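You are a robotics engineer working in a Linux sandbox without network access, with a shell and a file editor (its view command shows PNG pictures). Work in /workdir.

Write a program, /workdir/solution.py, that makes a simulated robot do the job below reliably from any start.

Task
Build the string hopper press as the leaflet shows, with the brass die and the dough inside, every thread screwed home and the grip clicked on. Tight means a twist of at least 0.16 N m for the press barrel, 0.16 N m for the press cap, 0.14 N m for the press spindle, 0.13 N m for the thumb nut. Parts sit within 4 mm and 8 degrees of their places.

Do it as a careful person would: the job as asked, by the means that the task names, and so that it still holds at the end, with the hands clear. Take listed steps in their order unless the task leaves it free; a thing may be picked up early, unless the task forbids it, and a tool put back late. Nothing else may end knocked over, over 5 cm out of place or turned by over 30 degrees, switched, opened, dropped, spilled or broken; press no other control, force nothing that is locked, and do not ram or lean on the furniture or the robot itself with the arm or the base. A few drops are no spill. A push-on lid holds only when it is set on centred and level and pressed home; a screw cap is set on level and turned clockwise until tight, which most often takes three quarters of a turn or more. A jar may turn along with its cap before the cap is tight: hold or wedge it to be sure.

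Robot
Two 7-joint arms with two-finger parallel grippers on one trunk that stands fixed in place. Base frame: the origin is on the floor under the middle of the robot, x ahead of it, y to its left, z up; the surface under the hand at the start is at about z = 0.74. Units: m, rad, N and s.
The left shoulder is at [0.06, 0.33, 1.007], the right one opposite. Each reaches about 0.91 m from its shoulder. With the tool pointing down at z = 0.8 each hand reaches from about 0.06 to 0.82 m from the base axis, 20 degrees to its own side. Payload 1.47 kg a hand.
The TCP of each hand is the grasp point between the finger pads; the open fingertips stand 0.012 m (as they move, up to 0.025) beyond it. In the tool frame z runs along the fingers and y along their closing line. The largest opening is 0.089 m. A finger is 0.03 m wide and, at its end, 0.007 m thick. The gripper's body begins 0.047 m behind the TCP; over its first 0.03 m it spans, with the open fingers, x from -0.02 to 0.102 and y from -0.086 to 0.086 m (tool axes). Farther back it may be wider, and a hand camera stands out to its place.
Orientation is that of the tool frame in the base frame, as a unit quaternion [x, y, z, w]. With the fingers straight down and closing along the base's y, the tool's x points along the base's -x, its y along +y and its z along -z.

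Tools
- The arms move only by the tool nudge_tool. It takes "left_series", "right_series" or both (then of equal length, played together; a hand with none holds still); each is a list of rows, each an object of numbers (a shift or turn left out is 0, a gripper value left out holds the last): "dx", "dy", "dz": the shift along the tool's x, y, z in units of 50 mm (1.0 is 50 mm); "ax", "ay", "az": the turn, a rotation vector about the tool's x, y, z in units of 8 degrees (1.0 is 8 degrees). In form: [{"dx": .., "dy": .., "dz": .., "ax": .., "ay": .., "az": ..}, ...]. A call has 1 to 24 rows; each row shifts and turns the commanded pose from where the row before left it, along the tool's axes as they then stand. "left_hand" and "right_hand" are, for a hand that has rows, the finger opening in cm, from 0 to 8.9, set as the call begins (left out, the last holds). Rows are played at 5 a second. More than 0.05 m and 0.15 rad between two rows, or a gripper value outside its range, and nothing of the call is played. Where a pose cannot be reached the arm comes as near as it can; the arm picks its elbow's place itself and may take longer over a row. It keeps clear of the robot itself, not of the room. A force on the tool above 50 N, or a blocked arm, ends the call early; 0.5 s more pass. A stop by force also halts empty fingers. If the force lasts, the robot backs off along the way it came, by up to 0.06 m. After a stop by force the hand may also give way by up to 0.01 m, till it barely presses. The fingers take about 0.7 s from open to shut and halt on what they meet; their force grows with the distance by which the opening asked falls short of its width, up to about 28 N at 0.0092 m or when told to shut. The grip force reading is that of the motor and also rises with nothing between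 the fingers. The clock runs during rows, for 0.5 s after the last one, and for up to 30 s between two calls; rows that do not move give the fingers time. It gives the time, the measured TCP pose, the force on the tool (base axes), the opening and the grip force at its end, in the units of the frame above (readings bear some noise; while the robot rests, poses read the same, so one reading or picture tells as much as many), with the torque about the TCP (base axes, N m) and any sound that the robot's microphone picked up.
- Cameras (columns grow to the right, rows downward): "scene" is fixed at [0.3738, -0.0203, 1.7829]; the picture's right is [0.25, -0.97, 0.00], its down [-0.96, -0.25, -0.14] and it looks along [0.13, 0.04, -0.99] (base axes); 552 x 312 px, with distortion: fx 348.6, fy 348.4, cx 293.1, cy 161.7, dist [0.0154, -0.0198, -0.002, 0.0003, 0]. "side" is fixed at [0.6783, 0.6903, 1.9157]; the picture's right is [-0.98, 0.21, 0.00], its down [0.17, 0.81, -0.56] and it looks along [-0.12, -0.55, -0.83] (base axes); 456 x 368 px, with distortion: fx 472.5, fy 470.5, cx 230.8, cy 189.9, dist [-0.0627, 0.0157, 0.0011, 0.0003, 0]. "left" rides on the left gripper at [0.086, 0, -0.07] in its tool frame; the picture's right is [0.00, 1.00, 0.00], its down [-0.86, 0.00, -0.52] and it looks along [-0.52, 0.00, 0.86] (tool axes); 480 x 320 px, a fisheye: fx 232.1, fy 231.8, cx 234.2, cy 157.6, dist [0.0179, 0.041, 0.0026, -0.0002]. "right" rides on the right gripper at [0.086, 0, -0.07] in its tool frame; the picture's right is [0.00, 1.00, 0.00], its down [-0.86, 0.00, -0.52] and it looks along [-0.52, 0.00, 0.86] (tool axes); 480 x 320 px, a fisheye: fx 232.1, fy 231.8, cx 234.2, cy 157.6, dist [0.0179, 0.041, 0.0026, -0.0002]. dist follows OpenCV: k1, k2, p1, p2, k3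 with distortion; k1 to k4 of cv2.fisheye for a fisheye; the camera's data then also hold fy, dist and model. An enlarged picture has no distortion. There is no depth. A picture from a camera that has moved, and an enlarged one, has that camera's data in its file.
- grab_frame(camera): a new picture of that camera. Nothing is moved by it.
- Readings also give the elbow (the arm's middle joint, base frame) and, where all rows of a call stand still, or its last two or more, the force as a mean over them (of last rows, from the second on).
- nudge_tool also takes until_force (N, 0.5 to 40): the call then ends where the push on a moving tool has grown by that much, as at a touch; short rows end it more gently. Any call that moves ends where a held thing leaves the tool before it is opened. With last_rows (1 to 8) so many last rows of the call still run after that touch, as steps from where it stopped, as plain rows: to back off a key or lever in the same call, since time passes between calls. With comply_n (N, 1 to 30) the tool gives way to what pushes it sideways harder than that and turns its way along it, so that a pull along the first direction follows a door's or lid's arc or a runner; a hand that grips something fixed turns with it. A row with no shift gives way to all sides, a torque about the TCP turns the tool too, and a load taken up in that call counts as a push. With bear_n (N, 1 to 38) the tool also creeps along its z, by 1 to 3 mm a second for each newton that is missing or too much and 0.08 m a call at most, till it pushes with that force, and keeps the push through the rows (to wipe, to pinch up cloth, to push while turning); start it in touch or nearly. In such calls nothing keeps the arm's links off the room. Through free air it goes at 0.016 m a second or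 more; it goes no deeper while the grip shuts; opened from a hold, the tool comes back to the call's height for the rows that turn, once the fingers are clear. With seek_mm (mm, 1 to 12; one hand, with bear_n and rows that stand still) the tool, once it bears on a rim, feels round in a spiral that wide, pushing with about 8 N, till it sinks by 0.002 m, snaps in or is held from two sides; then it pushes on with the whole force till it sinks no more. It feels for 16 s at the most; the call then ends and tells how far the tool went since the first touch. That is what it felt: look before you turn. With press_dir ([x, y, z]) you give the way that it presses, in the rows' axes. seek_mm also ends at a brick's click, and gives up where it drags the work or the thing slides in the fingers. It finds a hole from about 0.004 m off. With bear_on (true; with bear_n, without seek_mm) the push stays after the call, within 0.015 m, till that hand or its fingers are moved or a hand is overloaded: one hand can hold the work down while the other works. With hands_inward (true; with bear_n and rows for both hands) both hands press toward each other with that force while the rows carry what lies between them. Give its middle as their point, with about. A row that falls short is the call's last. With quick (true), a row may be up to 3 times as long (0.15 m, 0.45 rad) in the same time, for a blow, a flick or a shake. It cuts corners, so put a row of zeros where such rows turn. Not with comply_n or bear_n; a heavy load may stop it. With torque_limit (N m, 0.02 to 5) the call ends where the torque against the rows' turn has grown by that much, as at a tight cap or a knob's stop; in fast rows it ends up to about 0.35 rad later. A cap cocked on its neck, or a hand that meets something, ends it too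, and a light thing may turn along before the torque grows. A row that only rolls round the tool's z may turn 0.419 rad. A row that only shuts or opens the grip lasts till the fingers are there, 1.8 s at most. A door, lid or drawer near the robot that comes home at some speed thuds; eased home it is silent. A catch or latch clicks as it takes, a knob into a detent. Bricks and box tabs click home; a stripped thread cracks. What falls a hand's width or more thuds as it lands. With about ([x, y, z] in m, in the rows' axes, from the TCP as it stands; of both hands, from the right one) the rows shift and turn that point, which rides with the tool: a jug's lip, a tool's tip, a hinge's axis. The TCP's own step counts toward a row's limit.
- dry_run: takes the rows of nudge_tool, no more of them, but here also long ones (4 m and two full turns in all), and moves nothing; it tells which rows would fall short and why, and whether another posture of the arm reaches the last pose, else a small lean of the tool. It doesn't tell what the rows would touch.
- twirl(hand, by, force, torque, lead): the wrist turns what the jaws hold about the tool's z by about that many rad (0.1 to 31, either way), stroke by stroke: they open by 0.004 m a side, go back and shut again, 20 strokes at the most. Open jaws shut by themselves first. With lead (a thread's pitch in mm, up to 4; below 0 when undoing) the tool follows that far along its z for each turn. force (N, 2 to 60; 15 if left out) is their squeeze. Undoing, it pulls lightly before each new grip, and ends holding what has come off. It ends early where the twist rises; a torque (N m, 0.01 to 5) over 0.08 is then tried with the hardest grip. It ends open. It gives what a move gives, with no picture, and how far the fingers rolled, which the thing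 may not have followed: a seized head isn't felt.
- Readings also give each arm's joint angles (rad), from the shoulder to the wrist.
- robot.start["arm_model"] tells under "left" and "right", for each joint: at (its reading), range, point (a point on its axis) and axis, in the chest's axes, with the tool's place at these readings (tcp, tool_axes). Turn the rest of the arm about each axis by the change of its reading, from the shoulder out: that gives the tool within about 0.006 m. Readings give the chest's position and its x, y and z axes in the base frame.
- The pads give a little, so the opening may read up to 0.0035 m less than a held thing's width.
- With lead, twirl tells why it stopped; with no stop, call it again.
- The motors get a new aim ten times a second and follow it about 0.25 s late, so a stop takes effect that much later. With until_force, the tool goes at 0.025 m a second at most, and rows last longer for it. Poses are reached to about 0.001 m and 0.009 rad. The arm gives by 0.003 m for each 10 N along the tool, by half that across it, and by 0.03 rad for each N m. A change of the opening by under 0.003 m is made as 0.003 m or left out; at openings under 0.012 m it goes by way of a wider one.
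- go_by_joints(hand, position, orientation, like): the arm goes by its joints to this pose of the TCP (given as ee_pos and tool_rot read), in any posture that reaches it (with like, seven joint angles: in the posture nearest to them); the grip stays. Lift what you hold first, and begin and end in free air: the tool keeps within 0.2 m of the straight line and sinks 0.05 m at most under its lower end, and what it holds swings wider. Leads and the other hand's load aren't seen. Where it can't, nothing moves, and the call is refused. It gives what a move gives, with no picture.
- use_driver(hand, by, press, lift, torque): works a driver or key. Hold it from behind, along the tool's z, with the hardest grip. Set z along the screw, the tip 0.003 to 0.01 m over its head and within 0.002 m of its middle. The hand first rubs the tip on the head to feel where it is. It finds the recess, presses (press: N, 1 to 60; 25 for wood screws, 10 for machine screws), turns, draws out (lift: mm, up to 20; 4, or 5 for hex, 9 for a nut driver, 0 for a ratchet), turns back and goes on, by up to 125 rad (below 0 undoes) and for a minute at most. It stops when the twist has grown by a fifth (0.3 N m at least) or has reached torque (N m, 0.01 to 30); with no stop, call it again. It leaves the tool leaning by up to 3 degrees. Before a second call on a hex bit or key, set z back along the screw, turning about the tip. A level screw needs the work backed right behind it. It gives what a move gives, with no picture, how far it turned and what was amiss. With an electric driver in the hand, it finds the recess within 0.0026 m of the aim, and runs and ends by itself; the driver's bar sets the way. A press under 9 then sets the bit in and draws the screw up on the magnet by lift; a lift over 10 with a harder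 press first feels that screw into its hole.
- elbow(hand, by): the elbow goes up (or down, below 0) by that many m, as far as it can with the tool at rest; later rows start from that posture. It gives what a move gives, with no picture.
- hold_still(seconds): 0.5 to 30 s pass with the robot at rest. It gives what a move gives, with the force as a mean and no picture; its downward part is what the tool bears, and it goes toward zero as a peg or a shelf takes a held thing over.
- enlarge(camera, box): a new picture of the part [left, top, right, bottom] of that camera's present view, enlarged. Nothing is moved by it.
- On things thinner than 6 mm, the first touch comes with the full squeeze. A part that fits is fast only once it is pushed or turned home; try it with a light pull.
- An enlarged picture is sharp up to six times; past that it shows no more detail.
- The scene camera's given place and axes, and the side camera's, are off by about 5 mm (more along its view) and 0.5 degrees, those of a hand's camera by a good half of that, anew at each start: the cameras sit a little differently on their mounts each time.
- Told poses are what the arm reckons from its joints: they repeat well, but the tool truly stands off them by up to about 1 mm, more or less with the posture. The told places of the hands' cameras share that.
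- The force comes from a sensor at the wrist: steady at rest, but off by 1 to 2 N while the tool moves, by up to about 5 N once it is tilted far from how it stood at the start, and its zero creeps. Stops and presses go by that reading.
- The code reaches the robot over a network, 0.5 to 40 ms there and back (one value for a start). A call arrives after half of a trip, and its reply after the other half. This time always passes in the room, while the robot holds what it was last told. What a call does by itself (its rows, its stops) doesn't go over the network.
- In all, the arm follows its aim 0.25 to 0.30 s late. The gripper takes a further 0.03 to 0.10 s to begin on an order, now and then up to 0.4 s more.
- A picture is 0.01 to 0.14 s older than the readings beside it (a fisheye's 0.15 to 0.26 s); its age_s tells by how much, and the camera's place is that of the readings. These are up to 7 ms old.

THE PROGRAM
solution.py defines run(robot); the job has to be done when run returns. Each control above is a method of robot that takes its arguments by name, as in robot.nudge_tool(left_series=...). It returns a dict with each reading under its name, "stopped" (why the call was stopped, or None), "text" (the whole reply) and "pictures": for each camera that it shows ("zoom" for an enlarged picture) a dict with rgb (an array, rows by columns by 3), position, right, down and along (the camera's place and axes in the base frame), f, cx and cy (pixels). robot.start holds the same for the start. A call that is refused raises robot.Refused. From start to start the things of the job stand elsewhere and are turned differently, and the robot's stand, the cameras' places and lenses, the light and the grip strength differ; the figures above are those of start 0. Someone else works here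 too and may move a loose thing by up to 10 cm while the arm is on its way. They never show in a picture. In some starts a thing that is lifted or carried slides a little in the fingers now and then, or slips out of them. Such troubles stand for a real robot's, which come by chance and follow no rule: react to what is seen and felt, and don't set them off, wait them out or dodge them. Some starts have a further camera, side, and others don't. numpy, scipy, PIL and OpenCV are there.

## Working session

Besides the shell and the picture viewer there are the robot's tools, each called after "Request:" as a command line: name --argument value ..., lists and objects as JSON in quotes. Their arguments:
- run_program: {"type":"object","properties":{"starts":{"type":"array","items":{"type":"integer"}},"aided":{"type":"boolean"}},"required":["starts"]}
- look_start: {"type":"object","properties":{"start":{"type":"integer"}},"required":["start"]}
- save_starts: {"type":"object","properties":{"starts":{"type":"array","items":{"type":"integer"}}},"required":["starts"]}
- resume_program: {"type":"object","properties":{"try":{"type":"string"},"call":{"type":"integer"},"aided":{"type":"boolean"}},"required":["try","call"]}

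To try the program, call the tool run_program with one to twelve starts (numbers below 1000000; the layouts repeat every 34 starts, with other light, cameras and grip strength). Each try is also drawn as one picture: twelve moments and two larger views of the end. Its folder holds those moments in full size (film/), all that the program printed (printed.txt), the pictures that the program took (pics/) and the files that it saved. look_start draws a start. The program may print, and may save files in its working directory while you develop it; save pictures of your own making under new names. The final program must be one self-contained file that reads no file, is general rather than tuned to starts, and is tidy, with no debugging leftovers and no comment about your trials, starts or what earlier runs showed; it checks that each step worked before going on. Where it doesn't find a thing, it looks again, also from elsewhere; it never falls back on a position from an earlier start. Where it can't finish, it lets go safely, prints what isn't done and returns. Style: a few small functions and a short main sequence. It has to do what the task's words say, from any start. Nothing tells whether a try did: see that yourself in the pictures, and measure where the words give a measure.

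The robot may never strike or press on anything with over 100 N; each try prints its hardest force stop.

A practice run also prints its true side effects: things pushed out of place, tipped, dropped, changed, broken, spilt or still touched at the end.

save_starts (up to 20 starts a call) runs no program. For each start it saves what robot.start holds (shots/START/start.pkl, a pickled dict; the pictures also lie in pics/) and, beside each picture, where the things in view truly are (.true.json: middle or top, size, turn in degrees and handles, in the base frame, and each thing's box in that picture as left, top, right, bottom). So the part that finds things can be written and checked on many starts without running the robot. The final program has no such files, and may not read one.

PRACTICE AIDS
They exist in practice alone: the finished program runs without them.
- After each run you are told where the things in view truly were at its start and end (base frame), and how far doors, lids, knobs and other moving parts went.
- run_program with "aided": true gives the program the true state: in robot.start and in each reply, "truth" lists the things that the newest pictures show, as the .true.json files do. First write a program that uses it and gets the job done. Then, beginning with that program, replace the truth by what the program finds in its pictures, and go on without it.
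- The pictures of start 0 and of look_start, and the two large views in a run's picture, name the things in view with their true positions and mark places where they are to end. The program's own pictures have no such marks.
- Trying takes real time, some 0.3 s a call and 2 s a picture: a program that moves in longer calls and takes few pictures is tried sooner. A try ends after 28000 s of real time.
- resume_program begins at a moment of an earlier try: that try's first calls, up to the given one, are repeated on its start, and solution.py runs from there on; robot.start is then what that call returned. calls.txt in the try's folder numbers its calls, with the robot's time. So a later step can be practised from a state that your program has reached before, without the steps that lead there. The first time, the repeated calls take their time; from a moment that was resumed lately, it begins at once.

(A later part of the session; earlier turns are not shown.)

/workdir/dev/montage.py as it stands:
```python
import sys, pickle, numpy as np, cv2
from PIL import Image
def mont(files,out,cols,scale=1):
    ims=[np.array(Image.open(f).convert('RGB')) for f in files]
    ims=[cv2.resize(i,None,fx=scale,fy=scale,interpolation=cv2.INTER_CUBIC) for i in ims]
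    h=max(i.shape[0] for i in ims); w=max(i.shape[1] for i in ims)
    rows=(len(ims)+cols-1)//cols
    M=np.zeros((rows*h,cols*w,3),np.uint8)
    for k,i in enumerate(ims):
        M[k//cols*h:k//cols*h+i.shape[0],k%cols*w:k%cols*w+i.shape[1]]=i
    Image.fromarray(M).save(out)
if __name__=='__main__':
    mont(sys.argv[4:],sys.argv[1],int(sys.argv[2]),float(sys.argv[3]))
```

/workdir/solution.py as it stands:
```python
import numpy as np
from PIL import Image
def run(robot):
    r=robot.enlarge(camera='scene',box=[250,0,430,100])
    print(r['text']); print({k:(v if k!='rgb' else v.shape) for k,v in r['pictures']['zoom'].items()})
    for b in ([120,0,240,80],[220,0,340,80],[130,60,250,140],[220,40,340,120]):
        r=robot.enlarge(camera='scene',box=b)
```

```bash
cd /workdir; ls -R runs; cat > dev/truth.py <<'E'
import json,glob
def truth(s):
    d={}
    for f in glob.glob(f'/workdir/shots/{s}/pics/*.true.json'):
        for t in json.load(open(f))['things']:
            if 'size' in t: d.setdefault(t['name'],t)
    return d
if __name__=='__main__':
    T=[truth(s) for s in range(34)]
    names=sorted({n for t in T for n in t})
    for n in names:
        if n in('beech board','brass die','crank grip'): continue
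        print(n, {tuple(t[n]['size']) for t in T if n in t})
        print('  '+' | '.join(f"{s}:{t[n]['centre'][0]:.2f},{t[n]['centre'][1]:.2f},{t[n]['centre'][2]:.3f} y{t[n]['yaw']:.0f} t{t[n]['tilt']}" for s,t in enumerate(T) if n in t))
E
python3 dev/truth.py; grep -h -o '{"name": "[^"]*", "[a-z]*"' shots/*/pics/*.true.json | sort | uniq -c
```

```text
runs:
003_start1

runs/003_start1:
calls.txt
film
film.png
pics
printed.txt
solution.py

runs/003_start1/film:
00_0s.png
01_0s.png
02_0s.png
03_0s.png
04_0s.png
05_0s.png
06_0s.png
07_0s.png
08_0s.png
09_0s.png
10_0s.png
11_0s.png

runs/003_start1/pics:
000_left.json
000_left.png
000_right.json
000_right.png
000_scene.json
000_scene.png
000_side.json
000_side.png
001_zoom.json
001_zoom.png
002_zoom.json
002_zoom.png
003_zoom.json
003_zoom.png
004_zoom.json
004_zoom.png
005_zoom.json
005_zoom.png
press barrel {(0.058, 0.058, 0.085)}
  0:0.71,0.18,0.777 y-131 t94 | 1:0.71,0.18,0.777 y-115 t94 | 2:0.73,0.14,0.777 y64 t94 | 3:0.70,0.14,0.792 y89 t0 | 4:0.70,0.26,0.792 y90 t0 | 5:0.71,0.13,0.777 y147 t94 | 6:0.72,0.17,0.777 y125 t94 | 7:0.75,0.21,0.792 y89 t0 | 8:0.76,0.17,0.777 y35 t94 | 9:0.74,0.20,0.777 y-60 t94 | 10:0.75,0.19,0.792 y90 t0 | 11:0.83,0.07,0.777 y92 t94 | 12:0.73,0.22,0.777 y97 t94 | 13:0.70,0.14,0.792 y90 t0 | 14:0.72,0.10,0.777 y-42 t94 | 15:0.67,0.20,0.777 y122 t94 | 16:0.74,0.10,0.777 y-93 t94 | 17:0.84,-0.05,0.777 y-138 t94 | 18:0.77,0.25,0.777 y83 t94 | 19:0.75,0.19,0.792 y90 t0 | 20:0.73,0.19,0.777 y-144 t94 | 21:0.72,0.13,0.777 y163 t94 | 22:0.68,0.21,0.777 y-143 t94 | 23:0.75,0.19,0.792 y90 t0 | 24:0.70,0.14,0.792 y90 t0 | 25:0.75,0.09,0.792 y90 t0 | 26:0.68,0.18,0.777 y54 t94 | 27:0.74,0.15,0.777 y170 t94 | 28:0.65,0.17,0.777 y87 t94 | 29:0.78,0.19,0.777 y-136 t94 | 30:0.72,0.19,0.777 y63 t94 |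 31:0.74,0.15,0.792 y89 t0 | 32:0.66,0.18,0.777 y-132 t94 | 33:0.73,0.10,0.777 y-92 t94
press cap {(0.058, 0.058, 0.034)}
  0:0.60,-0.15,0.767 y40 t0 | 1:0.60,-0.14,0.767 y89 t0 | 2:0.65,-0.15,0.767 y90 t0 | 3:0.59,-0.15,0.767 y43 t0 | 4:0.60,-0.02,0.767 y90 t0 | 5:0.62,-0.21,0.767 y-15 t0 | 6:0.61,-0.16,0.767 y11 t0 | 7:0.67,-0.09,0.767 y24 t0 | 8:0.67,-0.13,0.767 y118 t0 | 9:0.68,-0.12,0.767 y96 t0 | 10:0.77,-0.16,0.767 y99 t0 | 11:0.71,-0.25,0.767 y-137 t0 | 12:0.60,-0.15,0.767 y107 t0 | 13:0.59,-0.17,0.767 y-167 t0 | 14:0.60,-0.19,0.767 y90 t0 | 15:0.60,-0.11,0.767 y93 t0 | 16:0.62,-0.23,0.767 y1 t0 | 17:0.71,-0.21,0.767 y-61 t0 | 18:0.65,-0.04,0.767 y-62 t0 | 19:0.65,-0.09,0.767 y90 t0 | 20:0.60,-0.12,0.767 y73 t0 | 21:0.60,-0.14,0.767 y-17 t0 | 22:0.59,-0.08,0.767 y88 t0 | 23:0.68,-0.13,0.767 y-108 t0 | 24:0.71,-0.20,0.767 y60 t0 | 25:0.65,-0.19,0.767 y90 t0 | 26:0.60,-0.12,0.767 y90 t0 | 27:0.60,-0.14,0.767 y90 t0 | 28:0.69,-0.21,0.767 y-144 t0 | 29:0.64,-0.12,0.767 y-169 t0 | 30:0.61,-0.11,0.767 y110 t0 | 31:0.65,-0.15,0.767 y136 t0 | 32:0.66,-0.08,0.767 y-164 t0 | 33:0.60,-0.22,0.767 y154 t0
press crank {(0.078, 0.021, 0.024)}
  0:0.48,-0.17,0.762 y147 t0 | 1:0.47,-0.14,0.762 y-167 t0 | 2:0.56,-0.23,0.762 y32 t0 | 3:0.50,-0.18,0.762 y150 t0 | 4:0.66,-0.24,0.752 y135 t0 | 5:0.45,-0.19,0.758 y100 t29 | 6:0.50,-0.13,0.762 y-72 t0 | 7:0.51,0.23,0.759 y58 t18 | 8:0.50,-0.20,0.756 y-89 t42 | 9:0.65,-0.23,0.762 y87 t0 | 10:0.57,-0.16,0.762 y-77 t0 | 11:0.59,-0.31,0.762 y-179 t0 | 12:0.51,-0.10,0.762 y-90 t0 | 13:0.60,-0.33,0.752 y35 t0 | 14:0.53,-0.21,0.762 y-52 t0 | 15:0.47,-0.15,0.762 y26 t0 | 16:0.72,-0.30,0.762 y57 t0 | 17:0.63,-0.30,0.762 y72 t0 | 18:0.54,-0.10,0.762 y-22 t0 | 19:0.66,-0.19,0.762 y-161 t0 | 20:0.66,-0.19,0.762 y-9 t0 | 21:0.62,-0.25,0.762 y-68 t0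 | 22:0.64,-0.25,0.760 y-36 t20 | 23:0.59,-0.20,0.762 y85 t0 | 24:0.51,-0.19,0.762 y126 t0 | 25:0.67,-0.36,0.756 y-1 t33 | 26:0.60,-0.32,0.752 y-110 t0 | 27:0.60,-0.23,0.762 y-42 t0 | 28:0.52,-0.18,0.762 y68 t0 | 29:0.60,-0.27,0.752 y18 t0 | 30:0.55,-0.29,0.752 y-177 t0 | 31:0.72,-0.30,0.758 y-27 t17 | 32:0.50,-0.12,0.760 y3 t12 | 33:0.73,-0.27,0.762 y173 t0
press piston {(0.041, 0.041, 0.02)}
  0:0.60,0.16,0.760 y90 t0 | 1:0.62,0.17,0.760 y161 t0 | 2:0.64,0.15,0.760 y-98 t0 | 3:0.61,0.14,0.760 y89 t0 | 4:0.61,0.26,0.760 y90 t0 | 5:0.73,0.22,0.760 y126 t0 | 6:0.63,0.14,0.760 y54 t0 | 7:0.65,0.18,0.760 y160 t0 | 8:0.68,0.13,0.760 y131 t0 | 9:0.79,0.04,0.760 y-41 t0 | 10:0.65,0.18,0.760 y53 t0 | 11:0.70,0.07,0.760 y-168 t0 | 12:0.64,0.17,0.760 y34 t0 | 13:0.61,0.14,0.760 y90 t0 | 14:0.63,0.14,0.760 y-9 t0 | 15:0.73,0.06,0.760 y-6 t0 | 16:0.64,0.16,0.760 y83 t0 | 17:0.74,0.13,0.760 y-97 t0 | 18:0.67,0.26,0.760 y-111 t0 | 19:0.66,0.19,0.760 y90 t0 | 20:0.74,0.05,0.760 y121 t0 | 21:0.62,0.15,0.760 y-145 t0 | 22:0.61,0.20,0.760 y88 t0 | 23:0.66,0.21,0.760 y-141 t0 | 24:0.60,0.22,0.760 y-37 t0 | 25:0.79,-0.08,0.760 y-92 t0 | 26:0.73,0.06,0.760 y-180 t0 | 27:0.61,0.14,0.760 y90 t0 | 28:0.75,0.12,0.760 y155 t0 | 29:0.79,0.08,0.760 y83 t0 | 30:0.61,0.18,0.760 y90 t0 | 31:0.71,0.22,0.760 y-128 t0 | 32:0.79,0.12,0.760 y-150 t0 | 33:0.62,0.16,0.760 y-156 t0
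press spindle {(0.025, 0.025, 0.076)}
  0:0.72,-0.17,0.762 y-84 t80 | 1:0.72,-0.21,0.762 y-23 t80 | 2:0.79,0.11,0.762 y-63 t81 | 3:0.67,-0.20,0.762 y96 t80 | 4:0.61,-0.08,0.762 y-37 t80 | 5:0.73,-0.17,0.762 y5 t81 | 6:0.69,-0.11,0.762 y-173 t80 | 7:0.80,-0.08,0.761 y6 t72 | 8:0.78,-0.09,0.762 y-87 t80 | 9:0.80,-0.08,0.762 y-175 t80 | 10:0.75,-0.06,0.762 y11 t81 | 11:0.84,-0.07,0.762 y-173 t80 | 12:0.73,-0.12,0.762 y44 t80 | 13:0.73,-0.18,0.762 y62 t80 | 14:0.69,-0.24,0.762 y67 t81 | 15:0.73,-0.01,0.762 y-116 t81 | 16:0.76,-0.02,0.762 y-164 t80 | 17:0.86,0.01,0.760 y-75 t66 | 18:0.78,0.03,0.762 y145 t80 | 19:0.71,-0.09,0.762 y30 t80 | 20:0.75,-0.04,0.762 y-143 t80 | 21:0.69,-0.16,0.788 y89 t0 | 22:0.71,-0.11,0.762 y-142 t80 | 23:0.74,-0.13,0.762 y140 t80 | 24:0.74,-0.06,0.762 y-11 t81 | 25:0.79,-0.02,0.761 y9 t78 | 26:0.69,-0.16,0.762 y-37 t80 | 27:0.74,-0.04,0.762 y176 t80 | 28:0.79,0.03,0.762 y-133 t80 | 29:0.80,0.03,0.761 y1 t70 | 30:0.73,-0.14,0.762 y11 t80 | 31:0.74,-0.10,0.762 y19 t81 | 32:0.80,-0.10,0.762 y-31 t81 | 33:0.73,-0.04,0.762 y125 t80
press stand {(0.16, 0.16, 0.092)}
  0:0.61,0.02,0.796 y-90 t0 | 1:0.61,0.01,0.796 y-91 t0 | 2:0.66,-0.01,0.796 y-90 t0 | 3:0.66,0.01,0.796 y93 t0 | 4:0.61,0.12,0.796 y-90 t0 | 5:0.62,-0.01,0.796 y178 t0 | 6:0.65,0.01,0.796 y-7 t0 | 7:0.69,0.05,0.796 y85 t0 | 8:0.66,0.00,0.796 y-90 t0 | 9:0.66,0.00,0.796 y-90 t0 | 10:0.66,0.05,0.796 y-90 t0 | 11:0.71,-0.10,0.796 y-90 t0 | 12:0.68,0.04,0.796 y-174 t0 | 13:0.64,0.00,0.796 y78 t0 | 14:0.67,-0.05,0.796 y89 t0 | 15:0.60,0.03,0.796 y-87 t0 | 16:0.61,-0.05,0.796 y-90 t0 | 17:0.71,-0.05,0.796 y-90 t0 | 18:0.66,0.10,0.796 y-90 t0 | 19:0.66,0.05,0.796 y-90 t0 | 20:0.61,0.05,0.796 y-90 t0 | 21:0.60,-0.01,0.796 y-91 t0 | 22:0.61,0.06,0.796 y-92 t0 | 23:0.66,0.05,0.796 y-90 t0 | 24:0.60,0.00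,0.796 y95 t0 | 25:0.66,-0.05,0.796 y-90 t0 | 26:0.61,0.03,0.796 y-90 t0 | 27:0.61,0.00,0.796 y-90 t0 | 28:0.66,-0.05,0.796 y-90 t0 | 29:0.66,0.05,0.796 y-90 t0 | 30:0.64,0.04,0.796 y-180 t0 | 31:0.66,0.01,0.796 y-91 t0 | 32:0.66,0.05,0.796 y-90 t0 | 33:0.61,-0.06,0.796 y-178 t0
rice dough roll {(0.04, 0.04, 0.044)}
  0:0.60,0.27,0.772 y-152 t0 | 1:0.72,0.27,0.772 y-128 t0 | 2:0.67,0.29,0.772 y-155 t0 | 3:0.68,0.27,0.772 y102 t0 | 4:0.69,0.44,0.762 y16 t0 | 5:0.70,0.29,0.772 y107 t0 | 6:0.60,0.23,0.772 y86 t0 | 7:0.72,0.35,0.772 y45 t0 | 8:0.71,0.27,0.772 y-157 t0 | 9:0.72,0.36,0.760 y1 t90 | 10:0.73,0.41,0.760 y-7 t90 | 11:0.72,0.23,0.762 y-114 t0 | 12:0.65,0.39,0.762 y-56 t0 | 13:0.66,0.27,0.772 y-56 t0 | 14:0.66,0.27,0.762 y-54 t0 | 15:0.67,0.27,0.772 y112 t0 | 16:0.72,0.18,0.772 y161 t0 | 17:0.74,0.30,0.760 y3 t90 | 18:0.76,0.39,0.772 y-47 t0 | 19:0.68,0.28,0.772 y-22 t0 | 20:0.61,0.29,0.772 y-178 t0 | 21:0.68,0.34,0.760 y176 t90 | 22:0.72,0.41,0.760 y-178 t90 | 23:0.77,0.31,0.772 y-155 t0 | 24:0.74,0.26,0.772 y-71 t0 | 25:0.75,0.23,0.772 y176 t0 | 26:0.61,0.26,0.772 y32 t0 | 27:0.69,0.29,0.772 y-145 t0 | 28:0.72,0.30,0.760 y6 t90 | 29:0.75,0.28,0.772 y-17 t0 | 30:0.73,0.30,0.772 y144 t0 | 31:0.71,0.31,0.772 y173 t0 | 32:0.71,0.33,0.772 y-81 t0 | 33:0.63,0.30,0.760 y178 t90
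steel star die {(0.048, 0.048, 0.014)}
  0:0.51,0.26,0.757 y90 t0 | 1:0.52,0.24,0.757 y89 t0 | 3:0.53,0.23,0.757 y89 t0 | 4:0.53,0.35,0.757 y90 t0 | 5:0.52,0.24,0.757 y90 t0 | 6:0.52,0.24,0.757 y90 t0 | 7:0.58,0.31,0.757 y89 t0 | 8:0.57,0.24,0.757 y90 t0 | 9:0.57,0.24,0.757 y90 t0 | 10:0.57,0.29,0.757 y90 t0 | 11:0.62,0.14,0.757 y90 t0 | 12:0.52,0.29,0.757 y90 t0 | 13:0.52,0.24,0.757 y90 t0 | 14:0.52,0.19,0.757 y90 t0 | 15:0.50,0.26,0.757 y93 t0 | 16:0.52,0.19,0.757 y90 t0 | 17:0.62,0.19,0.757 y90 t0 | 18:0.57,0.34,0.757 y90 t0 | 19:0.57,0.29,0.757 y90 t0 | 20:0.52,0.29,0.757 y90 t0 | 21:0.52,0.23,0.757 y89 t0 | 22:0.53,0.30,0.757 y88 t0 | 23:0.57,0.29,0.757 y90 t0 | 24:0.52,0.24,0.757 y90 t0 | 25:0.57,0.19,0.757 y90 t0 | 27:0.52,0.24,0.757 y90 t0 | 29:0.57,0.29,0.757 y90 t0 | 30:0.52,0.28,0.757 y90 t0 | 32:0.57,0.29,0.757 y90 t0 | 33:0.53,0.19,0.757 y90 t0
thumb nut {(0.022, 0.021, 0.018)}
  0:0.74,-0.24,0.759 y27 t0 | 1:0.59,-0.22,0.759 y-161 t0 | 2:0.63,-0.28,0.759 y170 t0 | 3:0.60,-0.25,0.759 y-142 t0 | 4:0.74,-0.16,0.759 y11 t0 | 5:0.71,-0.29,0.759 y-116 t0 | 6:0.54,-0.22,0.759 y1 t0 | 7:0.61,-0.26,0.749 y166 t180 | 8:0.65,-0.34,0.749 y-61 t0 | 9:0.57,-0.26,0.759 y168 t0 | 10:0.51,-0.13,0.759 y-56 t0 | 11:0.64,-0.24,0.759 y-178 t0 | 12:0.59,-0.23,0.759 y102 t0 | 13:0.73,-0.28,0.759 y3 t0 | 14:0.65,-0.32,0.759 y123 t0 | 15:0.73,-0.22,0.759 y-38 t0 | 16:0.65,-0.37,0.750 y178 t90 | 17:0.68,-0.28,0.759 y-35 t0 | 18:0.76,-0.21,0.749 y-36 t0 | 19:0.76,-0.24,0.759 y-155 t0 | 20:0.61,-0.24,0.759 y-22 t0 | 21:0.67,-0.32,0.750 y-4 t90 | 22:0.53,-0.17,0.759 y-7 t0 | 23:0.77,-0.20,0.759 y92 t0 | 24:0.52,-0.28,0.759 y65 t0 | 25:0.77,-0.33,0.759 y-113 t0 | 26:0.55,-0.27,0.759 y96 t0 | 27:0.70,-0.33,0.749 y-31 t0 | 28:0.67,-0.32,0.759 y108 t0 | 29:0.52,-0.11,0.759 y113 t0 | 30:0.45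,-0.13,0.754 y-39 t33 | 31:0.63,-0.32,0.749 y37 t180 | 32:0.66,-0.26,0.749 y151 t0 | 33:0.59,-0.33,0.759 y151 t0
    100 {"name": "beech board", "centre"
    136 {"name": "brass die", "centre"
    136 {"name": "crank grip", "centre"
     20 {"name": "green napkin", "centre"
    136 {"name": "press barrel", "centre"
    136 {"name": "press cap", "centre"
    136 {"name": "press crank", "centre"
    136 {"name": "press piston", "centre"
    136 {"name": "press spindle", "centre"
    136 {"name": "press stand", "centre"
    136 {"name": "rice dough roll", "centre"
    120 {"name": "steel star die", "centre"
    136 {"name": "thumb nut", "centre"
```

```bash
cd /workdir; python3 dev/montage.py dev/m.png 2 1.5 runs/003_start1/pics/00[2-5]_zoom.png; cat runs/003_start1/calls.txt
```

```text
1 0.0 s enlarge
2 0.1 s enlarge
3 0.1 s enlarge
4 0.1 s enlarge
5 0.2 s enlarge
```

View /workdir/dev/m.png

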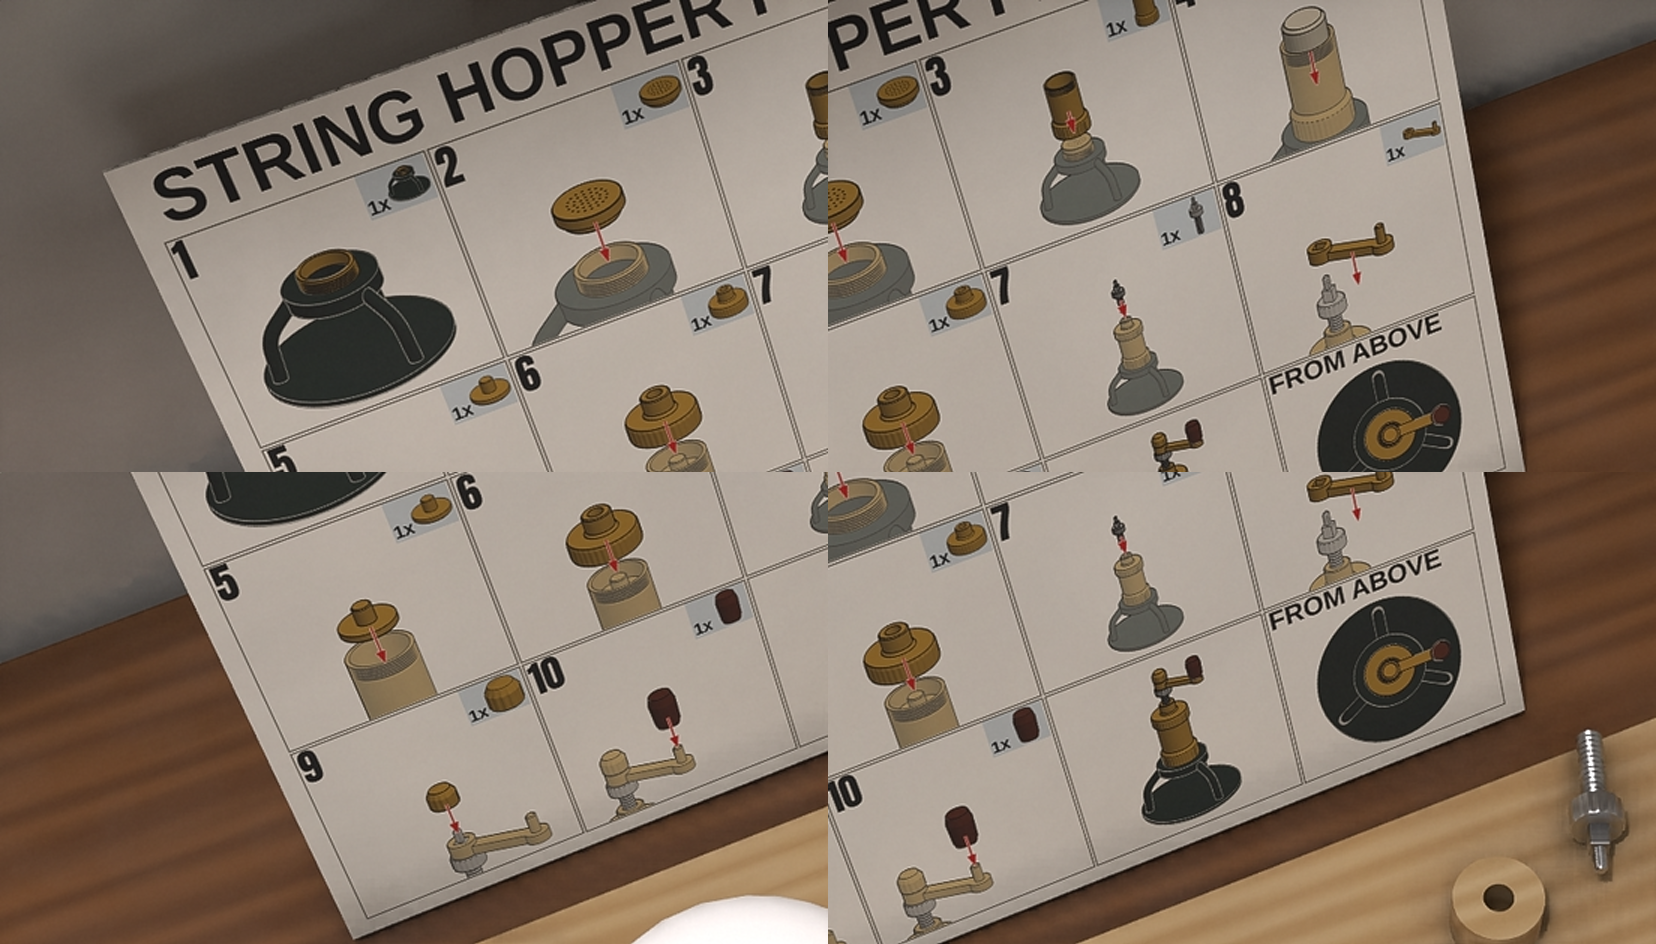

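View /workdir/runs/003_start1/film.png

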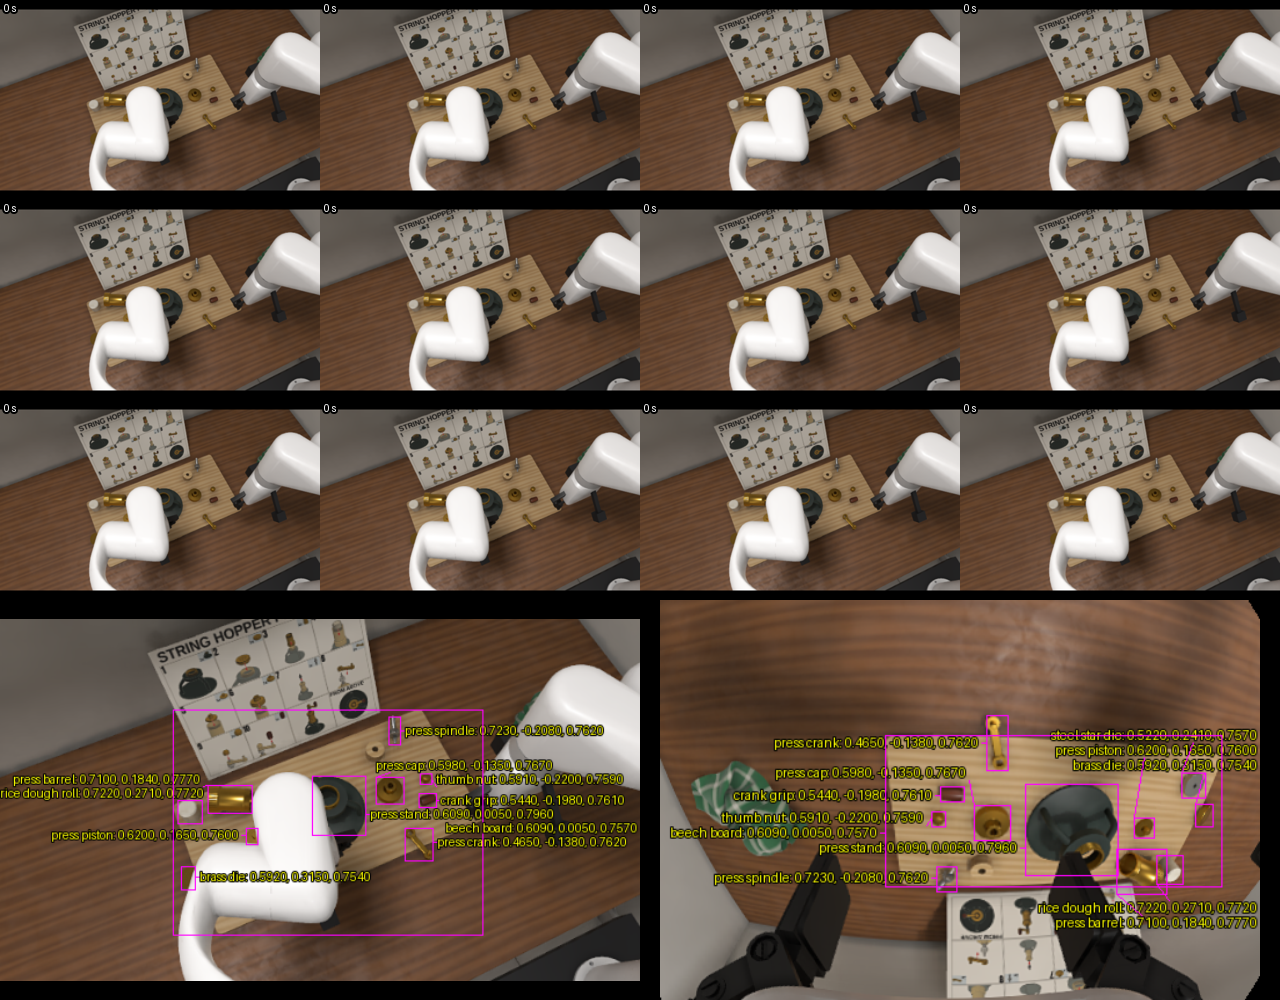

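```bash
cd /workdir; cat > dev/lib0.py <<'E'
import numpy as np, time
from scipy.spatial.transform import Rotation as Rot
def frame(z,x):
    z=np.array(z,float); z/=np.linalg.norm(z); x=np.array(x,float); x-=z*(x@z); x/=np.linalg.norm(x)
    return np.column_stack([x,np.cross(z,x),z])
def down(yaw=0,lean=0):
    # yaw: direction the camera looks; lean>0: fingers point further along it
    R=np.diag([-1.,1,-1])
    return Rot.from_euler('z',yaw,degrees=True).as_matrix()@Rot.from_euler('y',-lean,degrees=True).as_matrix()@R
class Arm:
    def __init__(s,robot,side):
        s.robot=robot; s.side=side; s.take(robot.start)
    def take(s,r):
        s.r=r; s.p=np.array(r[s.side+'_ee_pos']); s.R=Rot.from_quat(r[s.side+'_tool_rot']).as_matrix()
        s.f=np.array(r[s.side+'_contact_force']); s.w=r[s.side+'_gripper_width']; s.q=np.array(r[s.side+'_joint angles']); return r
    def rows(s,p,R,step=0.045,ang=0.14):
        rv=Rot.from_matrix(s.R.T@R).as_rotvec(); d=p-s.p
        n=max(1,int(np.ceil(max(np.linalg.norm(d)/step,np.linalg.norm(rv)/ang))))
        out=[];Rc=s.R
        for i in range(n):
            dd=Rc.T@d/n/0.05; a=np.degrees(rv/n)/8
            out.append(dict(zip(['dx','dy','dz','ax','ay','az'],map(float,[*dd,*a]))))
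            Rc=Rc@Rot.from_rotvec(rv/n).as_matrix()
        return out
    def play(s,rows,hand=None,**k):
        for i in range(0,len(rows),24):
            a={s.side+'_series':rows[i:i+24]}
            if hand is not None: a[s.side+'_hand']=hand*100
            r=s.take(s.robot.nudge_tool(**a,**k))
            if r['stopped']: print('STOP',r['stopped']); break
        return r
    def go(s,p,R=None,step=0.045,hand=None,**k):
        return s.play(s.rows(np.array(p,float),s.R if R is None else R,step),hand,**k)
    def grip(s,w): return s.play([{'dx':0}],w)
    def zoom(s,pt,rad):
        import cv2
        c=s.robot.start['pictures'][s.side]
        R0=Rot.from_quat(s.robot.start[s.side+'_tool_rot']).as_matrix(); p0=np.array(s.robot.start[s.side+'_ee_pos'])
        A=s.R@R0.T; C=A@np.column_stack([c['right'],c['down'],c['along']]); o=s.p+A@(c['position']-p0)
        v=C.T@(np.array(pt)-o); th=np.arctan2(np.hypot(v[0],v[1]),v[2]); d=c['dist']
        td=th*(1+d[0]*th**2+d[1]*th**4+d[2]*th**6+d[3]*th**8); u=v[:2]/max(np.hypot(v[0],v[1]),1e-9)*td*c['f']+[c['cx'],c['cy']]
        h=max(27,rad/np.linalg.norm(v)*c['f']); 
        box=[int(max(0,u[0]-1.5*h)),int(max(0,u[1]-h)),int(min(480,u[0]+1.5*h)),int(min(320,u[1]+h))]
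        return s.robot.enlarge(camera=s.side,box=box)
def things(r):
    return {t['name']:t for t in r['truth']}
E
cat > dev/e1.py <<'E'
def run(robot):
    print(type(robot.start['truth']), str(robot.start['truth'])[:1500])
    print([a for a in dir(robot) if not a.startswith('_')])
    L=Arm(robot,'left'); R=Arm(robot,'right')
    t=time.time()
    r=R.go([0.45,-0.15,0.95],down(0))
    print(time.time()-t, r['text'], list(r['pictures']), list(r))
    r=R.go([0.55,-0.15,0.9],down(0))
    print(r['text'])
    r=R.zoom([0.602, -0.153, 0.767],0.04); print(r['text']); print({k:(v if k!='rgb' else v.shape) for k,v in r['pictures']['zoom'].items()})
    r=robot.enlarge(camera='right',box=[0,0,480,320]); print(r['text']); print({k:(v if k!='rgb' else v.shape) for k,v in r['pictures']['zoom'].items()})
    r=robot.enlarge(camera='right',box=[100,100,200,200]); print(r['text']); print({k:(v if k!='rgb' else v.shape) for k,v in r['pictures']['zoom'].items()})
    r=robot.enlarge(camera='right',box=[380,220,480,320]); print(r['text']); print({k:(v if k!='rgb' else v.shape) for k,v in r['pictures']['zoom'].items()})
    r=robot.grab_frame(camera='right'); print(r['text'],list(r))
    r=robot.dry_run(right_series=[{'dx':-10}]); print(r['text'],list(r))
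E
cat dev/lib0.py dev/e1.py > solution.py
```

```text
(no output)
```

Request:
run_program --starts '[0]' --aided true

```text
start 0: the program ran to its end; ended at 3 s after 8 calls; force stops 0; side effects: none; picture: runs/004_start0/film.png
truly, at the start (base frame, m): press stand middle [0.606, 0.022, 0.796], turned -90.0 degrees; brass die middle [0.503, 0.175, 0.757], turned -94.0 degrees; rice dough roll middle [0.602, 0.266, 0.772], turned -152.0 degrees; press piston middle [0.6, 0.162, 0.76], turned 90.0 degrees; press crank middle [0.481, -0.166, 0.762], turned 147.0 degrees; press barrel middle [0.713, 0.184, 0.777], turned -131.0 degrees; press cap middle [0.602, -0.153, 0.767], turned 40.0 degrees; press spindle middle [0.724, -0.165, 0.762], turned -84.0 degrees; thumb nut middle [0.744, -0.244, 0.759], turned 27.0 degrees; crank grip middle [0.545, -0.259, 0.761], turned -31.0 degrees; steel star die middle [0.514, 0.256, 0.757], turned 90.0 degrees; beech board middle [0.606, 0.022, 0.757], turned -90.0 degrees
truly, at the end (base frame, m): press stand middle [0.606, 0.022, 0.796], turned -90.0 degrees; brass die middle [0.503, 0.175, 0.757], turned -94.0 degrees; rice dough roll middle [0.602, 0.266, 0.772], turned -152.0 degrees; press piston middle [0.6, 0.162, 0.76], turned 90.0 degrees; press crank middle [0.481, -0.166, 0.762], turned 147.0 degrees; press barrel middle [0.713, 0.184, 0.777], turned -131.0 degrees; press cap middle [0.602, -0.153, 0.767], turned 40.0 degrees; press spindle middle [0.724, -0.165, 0.762], turned -84.0 degrees; thumb nut middle [0.744, -0.244, 0.759], turned 27.0 degrees; crank grip middle [0.545, -0.259, 0.761], turned -31.0 degrees; beech board middle [0.606, 0.022, 0.757], turned -90.0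 degrees; steel star die middle [0.514, 0.256, 0.757], turned 90.0 degrees; string hopper press leaflet middle [0.883, 0.003, 0.873], turned -90.0 degrees; green napkin middle [0.588, -0.564, 0.763], its own corners [[0.603, -0.567, 0.741], [0.621, -0.46, 0.741], [0.556, -0.495, 0.754], [0.571, -0.683, 0.741]], 23% lying open
t_contact_force', 'right_moment', 'right_gripper_width', 'right_grip_force', 'right_joint angles', 'right_elbow', "right joints allow a turn about the tool's z of", 'chest position', 'chest axes', 'truth', 'pictures']
t: 2.9
left_ee_pos: [0.4399, 0.1452, 1.0191]
left_tool_rot: [-0.002, 1.0, 0.0, 0.0]
left_contact_force: [0.1, -0.1, 0.2]
left_moment: [0.02, 0.02, 0.0]
left_gripper_width: 0.0888
left_grip_force: 0.0
left_joint angles: [0.698, -0.19, -0.227, 2.089, -0.045, 1.239, -2.648]
left_elbow: [0.0639, 0.3419, 1.304]
right_ee_pos: [0.5513, -0.1499, 0.8999]
right_tool_rot: [0.003, 1.0, 0.003, 0.0]
right_contact_force: [-0.3, -0.3, -0.2]
right_moment: [0.05, -0.03, 0.0]
right_gripper_width: 0.0888
right_grip_force: 0.1
right_joint angles: [1.023, 0.318, -0.735, 1.932, 0.26, 0.984, -2.969]
right_elbow: [0.1571, -0.239, 1.273]
right joints allow a turn about the tool's z of: [6.283, -0.175]
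chest position: [-0.0, 0.0001, 1.007]
chest axes: [[1.0, 0.0001, 0.0001], [-0.0001, 1.0, 0.0], [-0.0001, 0.0, 1.0]]
4.07 times; it has an f, cx and cy of its own
{'position': array([ 0.465 , -0.1495,  0.9696]), 'right': array([0.0054, 1.    , 0.0062]), 'down': array([ 0.8558, -0.0077,  0.5173]), 'along': array([ 0.5174,  0.0025, -0.8558]), 'f': 944.9, 'cx': 258.1, 'cy': 191.1, 'age_s': 0.228, 'rgb': (480, 480, 3)}
0.48 times; it has an f, cx and cy of its own
{'position': array([ 0.4651, -0.1495,  0.9696]), 'right': array([0.0054, 1.    , 0.0063]), 'down': array([ 0.8556, -0.0077,  0.5175]), 'along': array([ 0.5176,  0.0025, -0.8557]), 'f': 111.9, 'cx': 239.8, 'cy': 239.8, 'age_s': 0.248, 'rgb': (480, 480, 3)}
4.06 times; it has an f, cx and cy of its own
{'position': array([ 0.4651, -0.1495,  0.9697]), 'right': array([0.0053, 1.    , 0.0063]), 'down': array([ 0.8556, -0.0077,  0.5176]), 'along': array([ 0.5177,  0.0026, -0.8556]), 'f': 943.0, 'cx': 619.9, 'cy': 275.9, 'age_s': 0.258, 'rgb': (480, 480, 3)}
1.13 times; it has an f, cx and cy of its own
{'position': array([ 0.4651, -0.1495,  0.9697]), 'right': array([0.0053, 1.    , 0.0063]), 'down': array([ 0.8556, -0.0077,  0.5177]), 'along': array([ 0.5177,  0.0026, -0.8556]), 'f': 262.2, 'cx': -82.5, 'cy': -82.5, 'age_s': 0.234, 'rgb': (480, 480, 3)}
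taken ['stopped', 'text', 'taken', 'truth', 'pictures']
right hand would fall short: row 1 (row 1: the arm is stretched; short by 0.304 m and 0.0 rad; no clear posture reaches the last pose from here) ['stopped', 'text', 'right hand would fall short', 'truth', 'pictures']
```

```bash
cd /workdir; d=$(ls -d runs/* | tail -1); cat $d/printed.txt | cut -c1-1600; cat $d/calls.txt; ls $d/pics
```

```text
<class 'list'> [{'name': 'press stand', 'centre': [0.606, 0.022, 0.796], 'size': [0.16, 0.16, 0.092], 'yaw': -90.0, 'tilt': 0, 'foot_top_z': [0.75, 0.842]}, {'name': 'brass die', 'centre': [0.503, 0.175, 0.757], 'size': [0.048, 0.048, 0.014], 'yaw': -94.0, 'tilt': 0, 'foot_top_z': [0.75, 0.764]}, {'name': 'rice dough roll', 'centre': [0.602, 0.266, 0.772], 'size': [0.04, 0.04, 0.044], 'yaw': -152.0, 'tilt': 0, 'foot_top_z': [0.75, 0.794]}, {'name': 'press piston', 'centre': [0.6, 0.162, 0.76], 'size': [0.041, 0.041, 0.02], 'yaw': 90.0, 'tilt': 0, 'foot_top_z': [0.75, 0.77]}, {'name': 'press crank', 'centre': [0.481, -0.166, 0.762], 'size': [0.078, 0.021, 0.024], 'yaw': 147.0, 'tilt': 0, 'foot_top_z': [0.75, 0.774]}, {'name': 'press barrel', 'centre': [0.713, 0.184, 0.777], 'size': [0.058, 0.058, 0.085], 'yaw': -131.0, 'tilt': 94, 'foot_top_z': [0.745, 0.809]}, {'name': 'press cap', 'centre': [0.602, -0.153, 0.767], 'size': [0.058, 0.058, 0.034], 'yaw': 40.0, 'tilt': 0, 'foot_top_z': [0.75, 0.784]}, {'name': 'press spindle', 'centre': [0.724, -0.165, 0.762], 'size': [0.025, 0.025, 0.076], 'yaw': -84.0, 'tilt': 80, 'foot_top_z': [0.743, 0.781]}, {'name': 'thumb nut', 'centre': [0.744, -0.244, 0.759], 'size': [0.022, 0.021, 0.018], 'yaw': 27.0, 'tilt': 0, 'foot_top_z': [0.75, 0.768]}, {'name': 'crank grip', 'centre': [0.545, -0.259, 0.761], 'size': [0.023, 0.023, 0.034], 'yaw':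 -31.0, 'tilt': 88, 'foot_top_z': [0.749, 0.773]}, {'name': 'steel star die', 'centre': [0.514, 0.256, 0.757], 'size':
['Refused', 'start']
1.1026313304901123 t: 1.6
left_ee_pos: [0.44, 0.1451, 1.0191]
left_tool_rot: [-0.002, 1.0, 0.0, 0.0]
left_contact_force: [0.2, 0.2, 0.0]
left_moment: [-0.03, 0.03, 0.0]
left_gripper_width: 0.0888
left_grip_force: 0.1
left_joint angles: [0.698, -0.19, -0.227, 2.089, -0.045, 1.239, -2.648]
left_elbow: [0.0639, 0.3419, 1.304]
right_ee_pos: [0.4493, -0.1504, 0.9498]
right_tool_rot: [-0.001, 1.0, -0.002, -0.001]
right_contact_force: [0.0, 0.0, 0.1]
right_moment: [0.0, 0.0, 0.0]
right_gripper_width: 0.0888
right_grip_force: 0.1
right_joint angles: [1.124, -0.145, -0.665, 2.217, -0.106, 1.045, -2.627]
right_elbow: [0.0889, -0.3451, 1.3032]
right joints allow a turn about the tool's z of: [5.76, -1.047]
chest position: [-0.0, 0.0001, 1.007]
chest axes: [[1.0, 0.0, 0.0], [0.0, 1.0, 0.0], [0.0, 0.0, 1.0]] [] ['stopped', 'text', 't', 'left_ee_pos', 'left_tool_rot', 'left_contact_force', 'left_moment', 'left_gripper_width', 'left_grip_force', 'left_joint angles', 'left_elbow', 'right_ee_pos', 'right_tool_rot', 'right_contact_force', 'right_moment', 'right_gripper_width', 'right_grip_force', 'right_joint angles', 'right_elbow', "right joints allow a turn about the tool's z of", 'chest position', 'chest axes', 'truth', 'pictures']
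t: 2.9
left_ee_pos: [0.4399, 0.1452, 1.0191]
left_tool_rot: [-0.002, 1.0, 0.0, 0.0]
left_contact_force: [0.1, -0.1, 0.2]
left_moment: [0.02, 0.02, 0.0]
left_gripper_width: 0.0888
left_grip_force: 0.0
left_joint angles: [0.698, -0.19, -0.227, 2.089, -0.045, 1.239, -2.648]
left_elbow: [0.0639, 0.3419, 1.304]
right_ee_pos: [0.5513, -0.1499, 0.8999]
right_tool_rot: [0.003, 1.0, 0.003, 0.0]
right_contact_force: [-0.3, -0.3, -0.2]
right_moment: [0.05, -0.03, 0.0]
right_gripper_width: 0.0888
right_grip_force: 0.1
right_joint angles: [1.023, 0.318, -0.735, 1.932, 0.26, 0.984, -2.969]
right_elbow: [0.1571, -0.239, 1.273]
right joints allow a turn about the tool's z of: [6.283, -0.175]
chest position: [-0.0, 0.0001, 1.007]
chest axes: [[1.0, 0.0001, 0.0001], [-0.0001, 1.0, 0.0], [-0.0001, 0.0, 1.0]]
4.07 times; it has an f, cx and cy of its own
{'position': array([ 0.465 , -0.1495,  0.9696]), 'right': array([0.0054, 1.    , 0.0062]), 'down': array([ 0.8558, -0.0077,  0.5173]), 'along': array([ 0.5174,  0.0025, -0.8558]), 'f': 944.9, 'cx': 258.1, 'cy': 191.1, 'age_s': 0.228, 'rgb': (480, 480, 3)}
0.48 times; it has an f, cx and cy of its own
{'position': array([ 0.4651, -0.1495,  0.9696]), 'right': array([0.0054, 1.    , 0.0063]), 'down': array([ 0.8556, -0.0077,  0.5175]), 'along': array([ 0.5176,  0.0025, -0.8557]), 'f': 111.9, 'cx': 239.8, 'cy': 239.8, 'age_s': 0.248, 'rgb': (480, 480, 3)}
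4.06 times; it has an f, cx and cy of its own
{'position': array([ 0.4651, -0.1495,  0.9697]), 'right': array([0.0053, 1.    , 0.0063]), 'down': array([ 0.8556, -0.0077,  0.5176]), 'along': array([ 0.5177,  0.0026, -0.8556]), 'f': 943.0, 'cx': 619.9, 'cy': 275.9, 'age_s': 0.258, 'rgb': (480, 480, 3)}
1.13 times; it has an f, cx and cy of its own
{'position': array([ 0.4651, -0.1495,  0.9697]), 'right': array([0.0053, 1.    , 0.0063]), 'down': array([ 0.8556, -0.0077,  0.5177]), 'along': array([ 0.5177,  0.0026, -0.8556]), 'f': 262.2, 'cx': -82.5, 'cy': -82.5, 'age_s': 0.234, 'rgb': (480, 480, 3)}
taken ['stopped', 'text', 'taken', 'truth', 'pictures']
right hand would fall short: row 1 (row 1: the arm is stretched; short by 0.304 m and 0.0 rad; no clear posture reaches the last pose from here) ['stopped', 'text', 'right hand would fall short', 'truth', 'pictures']
1 1.6 s nudge_tool
2 2.9 s nudge_tool
3 2.9 s enlarge
4 2.9 s enlarge
5 2.9 s enlarge
6 3.0 s enlarge
7 3.0 s grab_frame
8 3.0 s dry_run
000_left.json
000_left.png
000_right.json
000_right.png
000_scene.json
000_scene.png
000_side.json
000_side.png
003_zoom.json
003_zoom.png
004_zoom.json
004_zoom.png
005_zoom.json
005_zoom.png
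006_zoom.json
006_zoom.png
007_right.json
007_right.png
```

```bash
cd /workdir; cat > dev/e2.py <<'E'
def run(robot):
    L=Arm(robot,'left'); R=Arm(robot,'right'); T=things(robot.start)
    L.go([0.35,0.35,1.05],down(0)); R.go([0.35,-0.35,1.05],down(0))
    for A,names in ((R,['press crank','crank grip','thumb nut','press spindle','press cap']),(L,['brass die','rice dough roll','press piston','press barrel','press stand'])):
        for n in names:
            X=np.array(T[n]['centre']); rad=max(T[n]['size'])*0.6
            for lean,D in ((40,0.24),(0,0.2 if 'stand' not in n else 0.26)):
                Rm=down(0,lean); p=X-Rm@(np.array([0.086,0,-0.07])+D*np.array([-0.517,0,0.856]))
                A.go([A.p[0],A.p[1],0.93]); A.go([p[0],p[1],0.93],Rm); A.go(p,Rm)
                h=int(max(36,rad/D*232))
                robot.enlarge(camera=A.side,box=[234-h,158-h,234+h,158+h])
        A.go([A.p[0],A.p[1],1.0]); A.go([0.35,0.35*(1 if A is L else -1),1.05],down(0))
E
cat dev/lib0.py dev/e2.py > solution.py
```

```text
(no output)
```

Request:
run_program --starts '[0]' --aided true

```text
start 0: the program ran to its end; ended at 97 s after 86 calls; force stops 0; side effects: none; picture: runs/005_start0/film.png
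truly, at the start (base frame, m): press stand middle [0.606, 0.022, 0.796], turned -90.0 degrees; brass die middle [0.503, 0.175, 0.757], turned -94.0 degrees; rice dough roll middle [0.602, 0.266, 0.772], turned -152.0 degrees; press piston middle [0.6, 0.162, 0.76], turned 90.0 degrees; press crank middle [0.481, -0.166, 0.762], turned 147.0 degrees; press barrel middle [0.713, 0.184, 0.777], turned -131.0 degrees; press cap middle [0.602, -0.153, 0.767], turned 40.0 degrees; press spindle middle [0.724, -0.165, 0.762], turned -84.0 degrees; thumb nut middle [0.744, -0.244, 0.759], turned 27.0 degrees; crank grip middle [0.545, -0.259, 0.761], turned -31.0 degrees; steel star die middle [0.514, 0.256, 0.757], turned 90.0 degrees; beech board middle [0.606, 0.022, 0.757], turned -90.0 degrees
truly, at the end (base frame, m): press stand middle [0.606, 0.022, 0.796], turned -90.0 degrees; brass die middle [0.503, 0.175, 0.757], turned -94.0 degrees; rice dough roll middle [0.602, 0.266, 0.772], turned -152.0 degrees; press piston middle [0.6, 0.162, 0.76], turned 90.0 degrees; press crank middle [0.481, -0.166, 0.762], turned 147.0 degrees; press barrel middle [0.713, 0.184, 0.777], turned -131.0 degrees; press cap middle [0.602, -0.153, 0.767], turned 40.0 degrees; press spindle middle [0.724, -0.165, 0.762], turned -84.0 degrees; thumb nut middle [0.744, -0.244, 0.759], turned 27.0 degrees; crank grip middle [0.545, -0.259, 0.761], turned -31.0 degrees; steel star die middle [0.514, 0.256, 0.757], turned 90.0 degrees; green napkin middle [0.588, -0.564, 0.763], its own corners [[0.603, -0.567, 0.741], [0.621, -0.46, 0.741], [0.556, -0.495, 0.754], [0.571, -0.683, 0.741]], 23% lying open
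```

```bash
cd /workdir; d=$(ls -d runs/* | tail -1); tail -2 $d/calls.txt; ls $d/pics/*zoom.png | wc -l;  python3 dev/montage.py dev/m.png 4 1 $(ls $d/pics/*zoom.png | head -10); python3 dev/montage.py dev/m2.png 4 1 $(ls $d/pics/*zoom.png | tail -10)
```

```text
85 95.0 s nudge_tool
86 97.4 s nudge_tool
20
```

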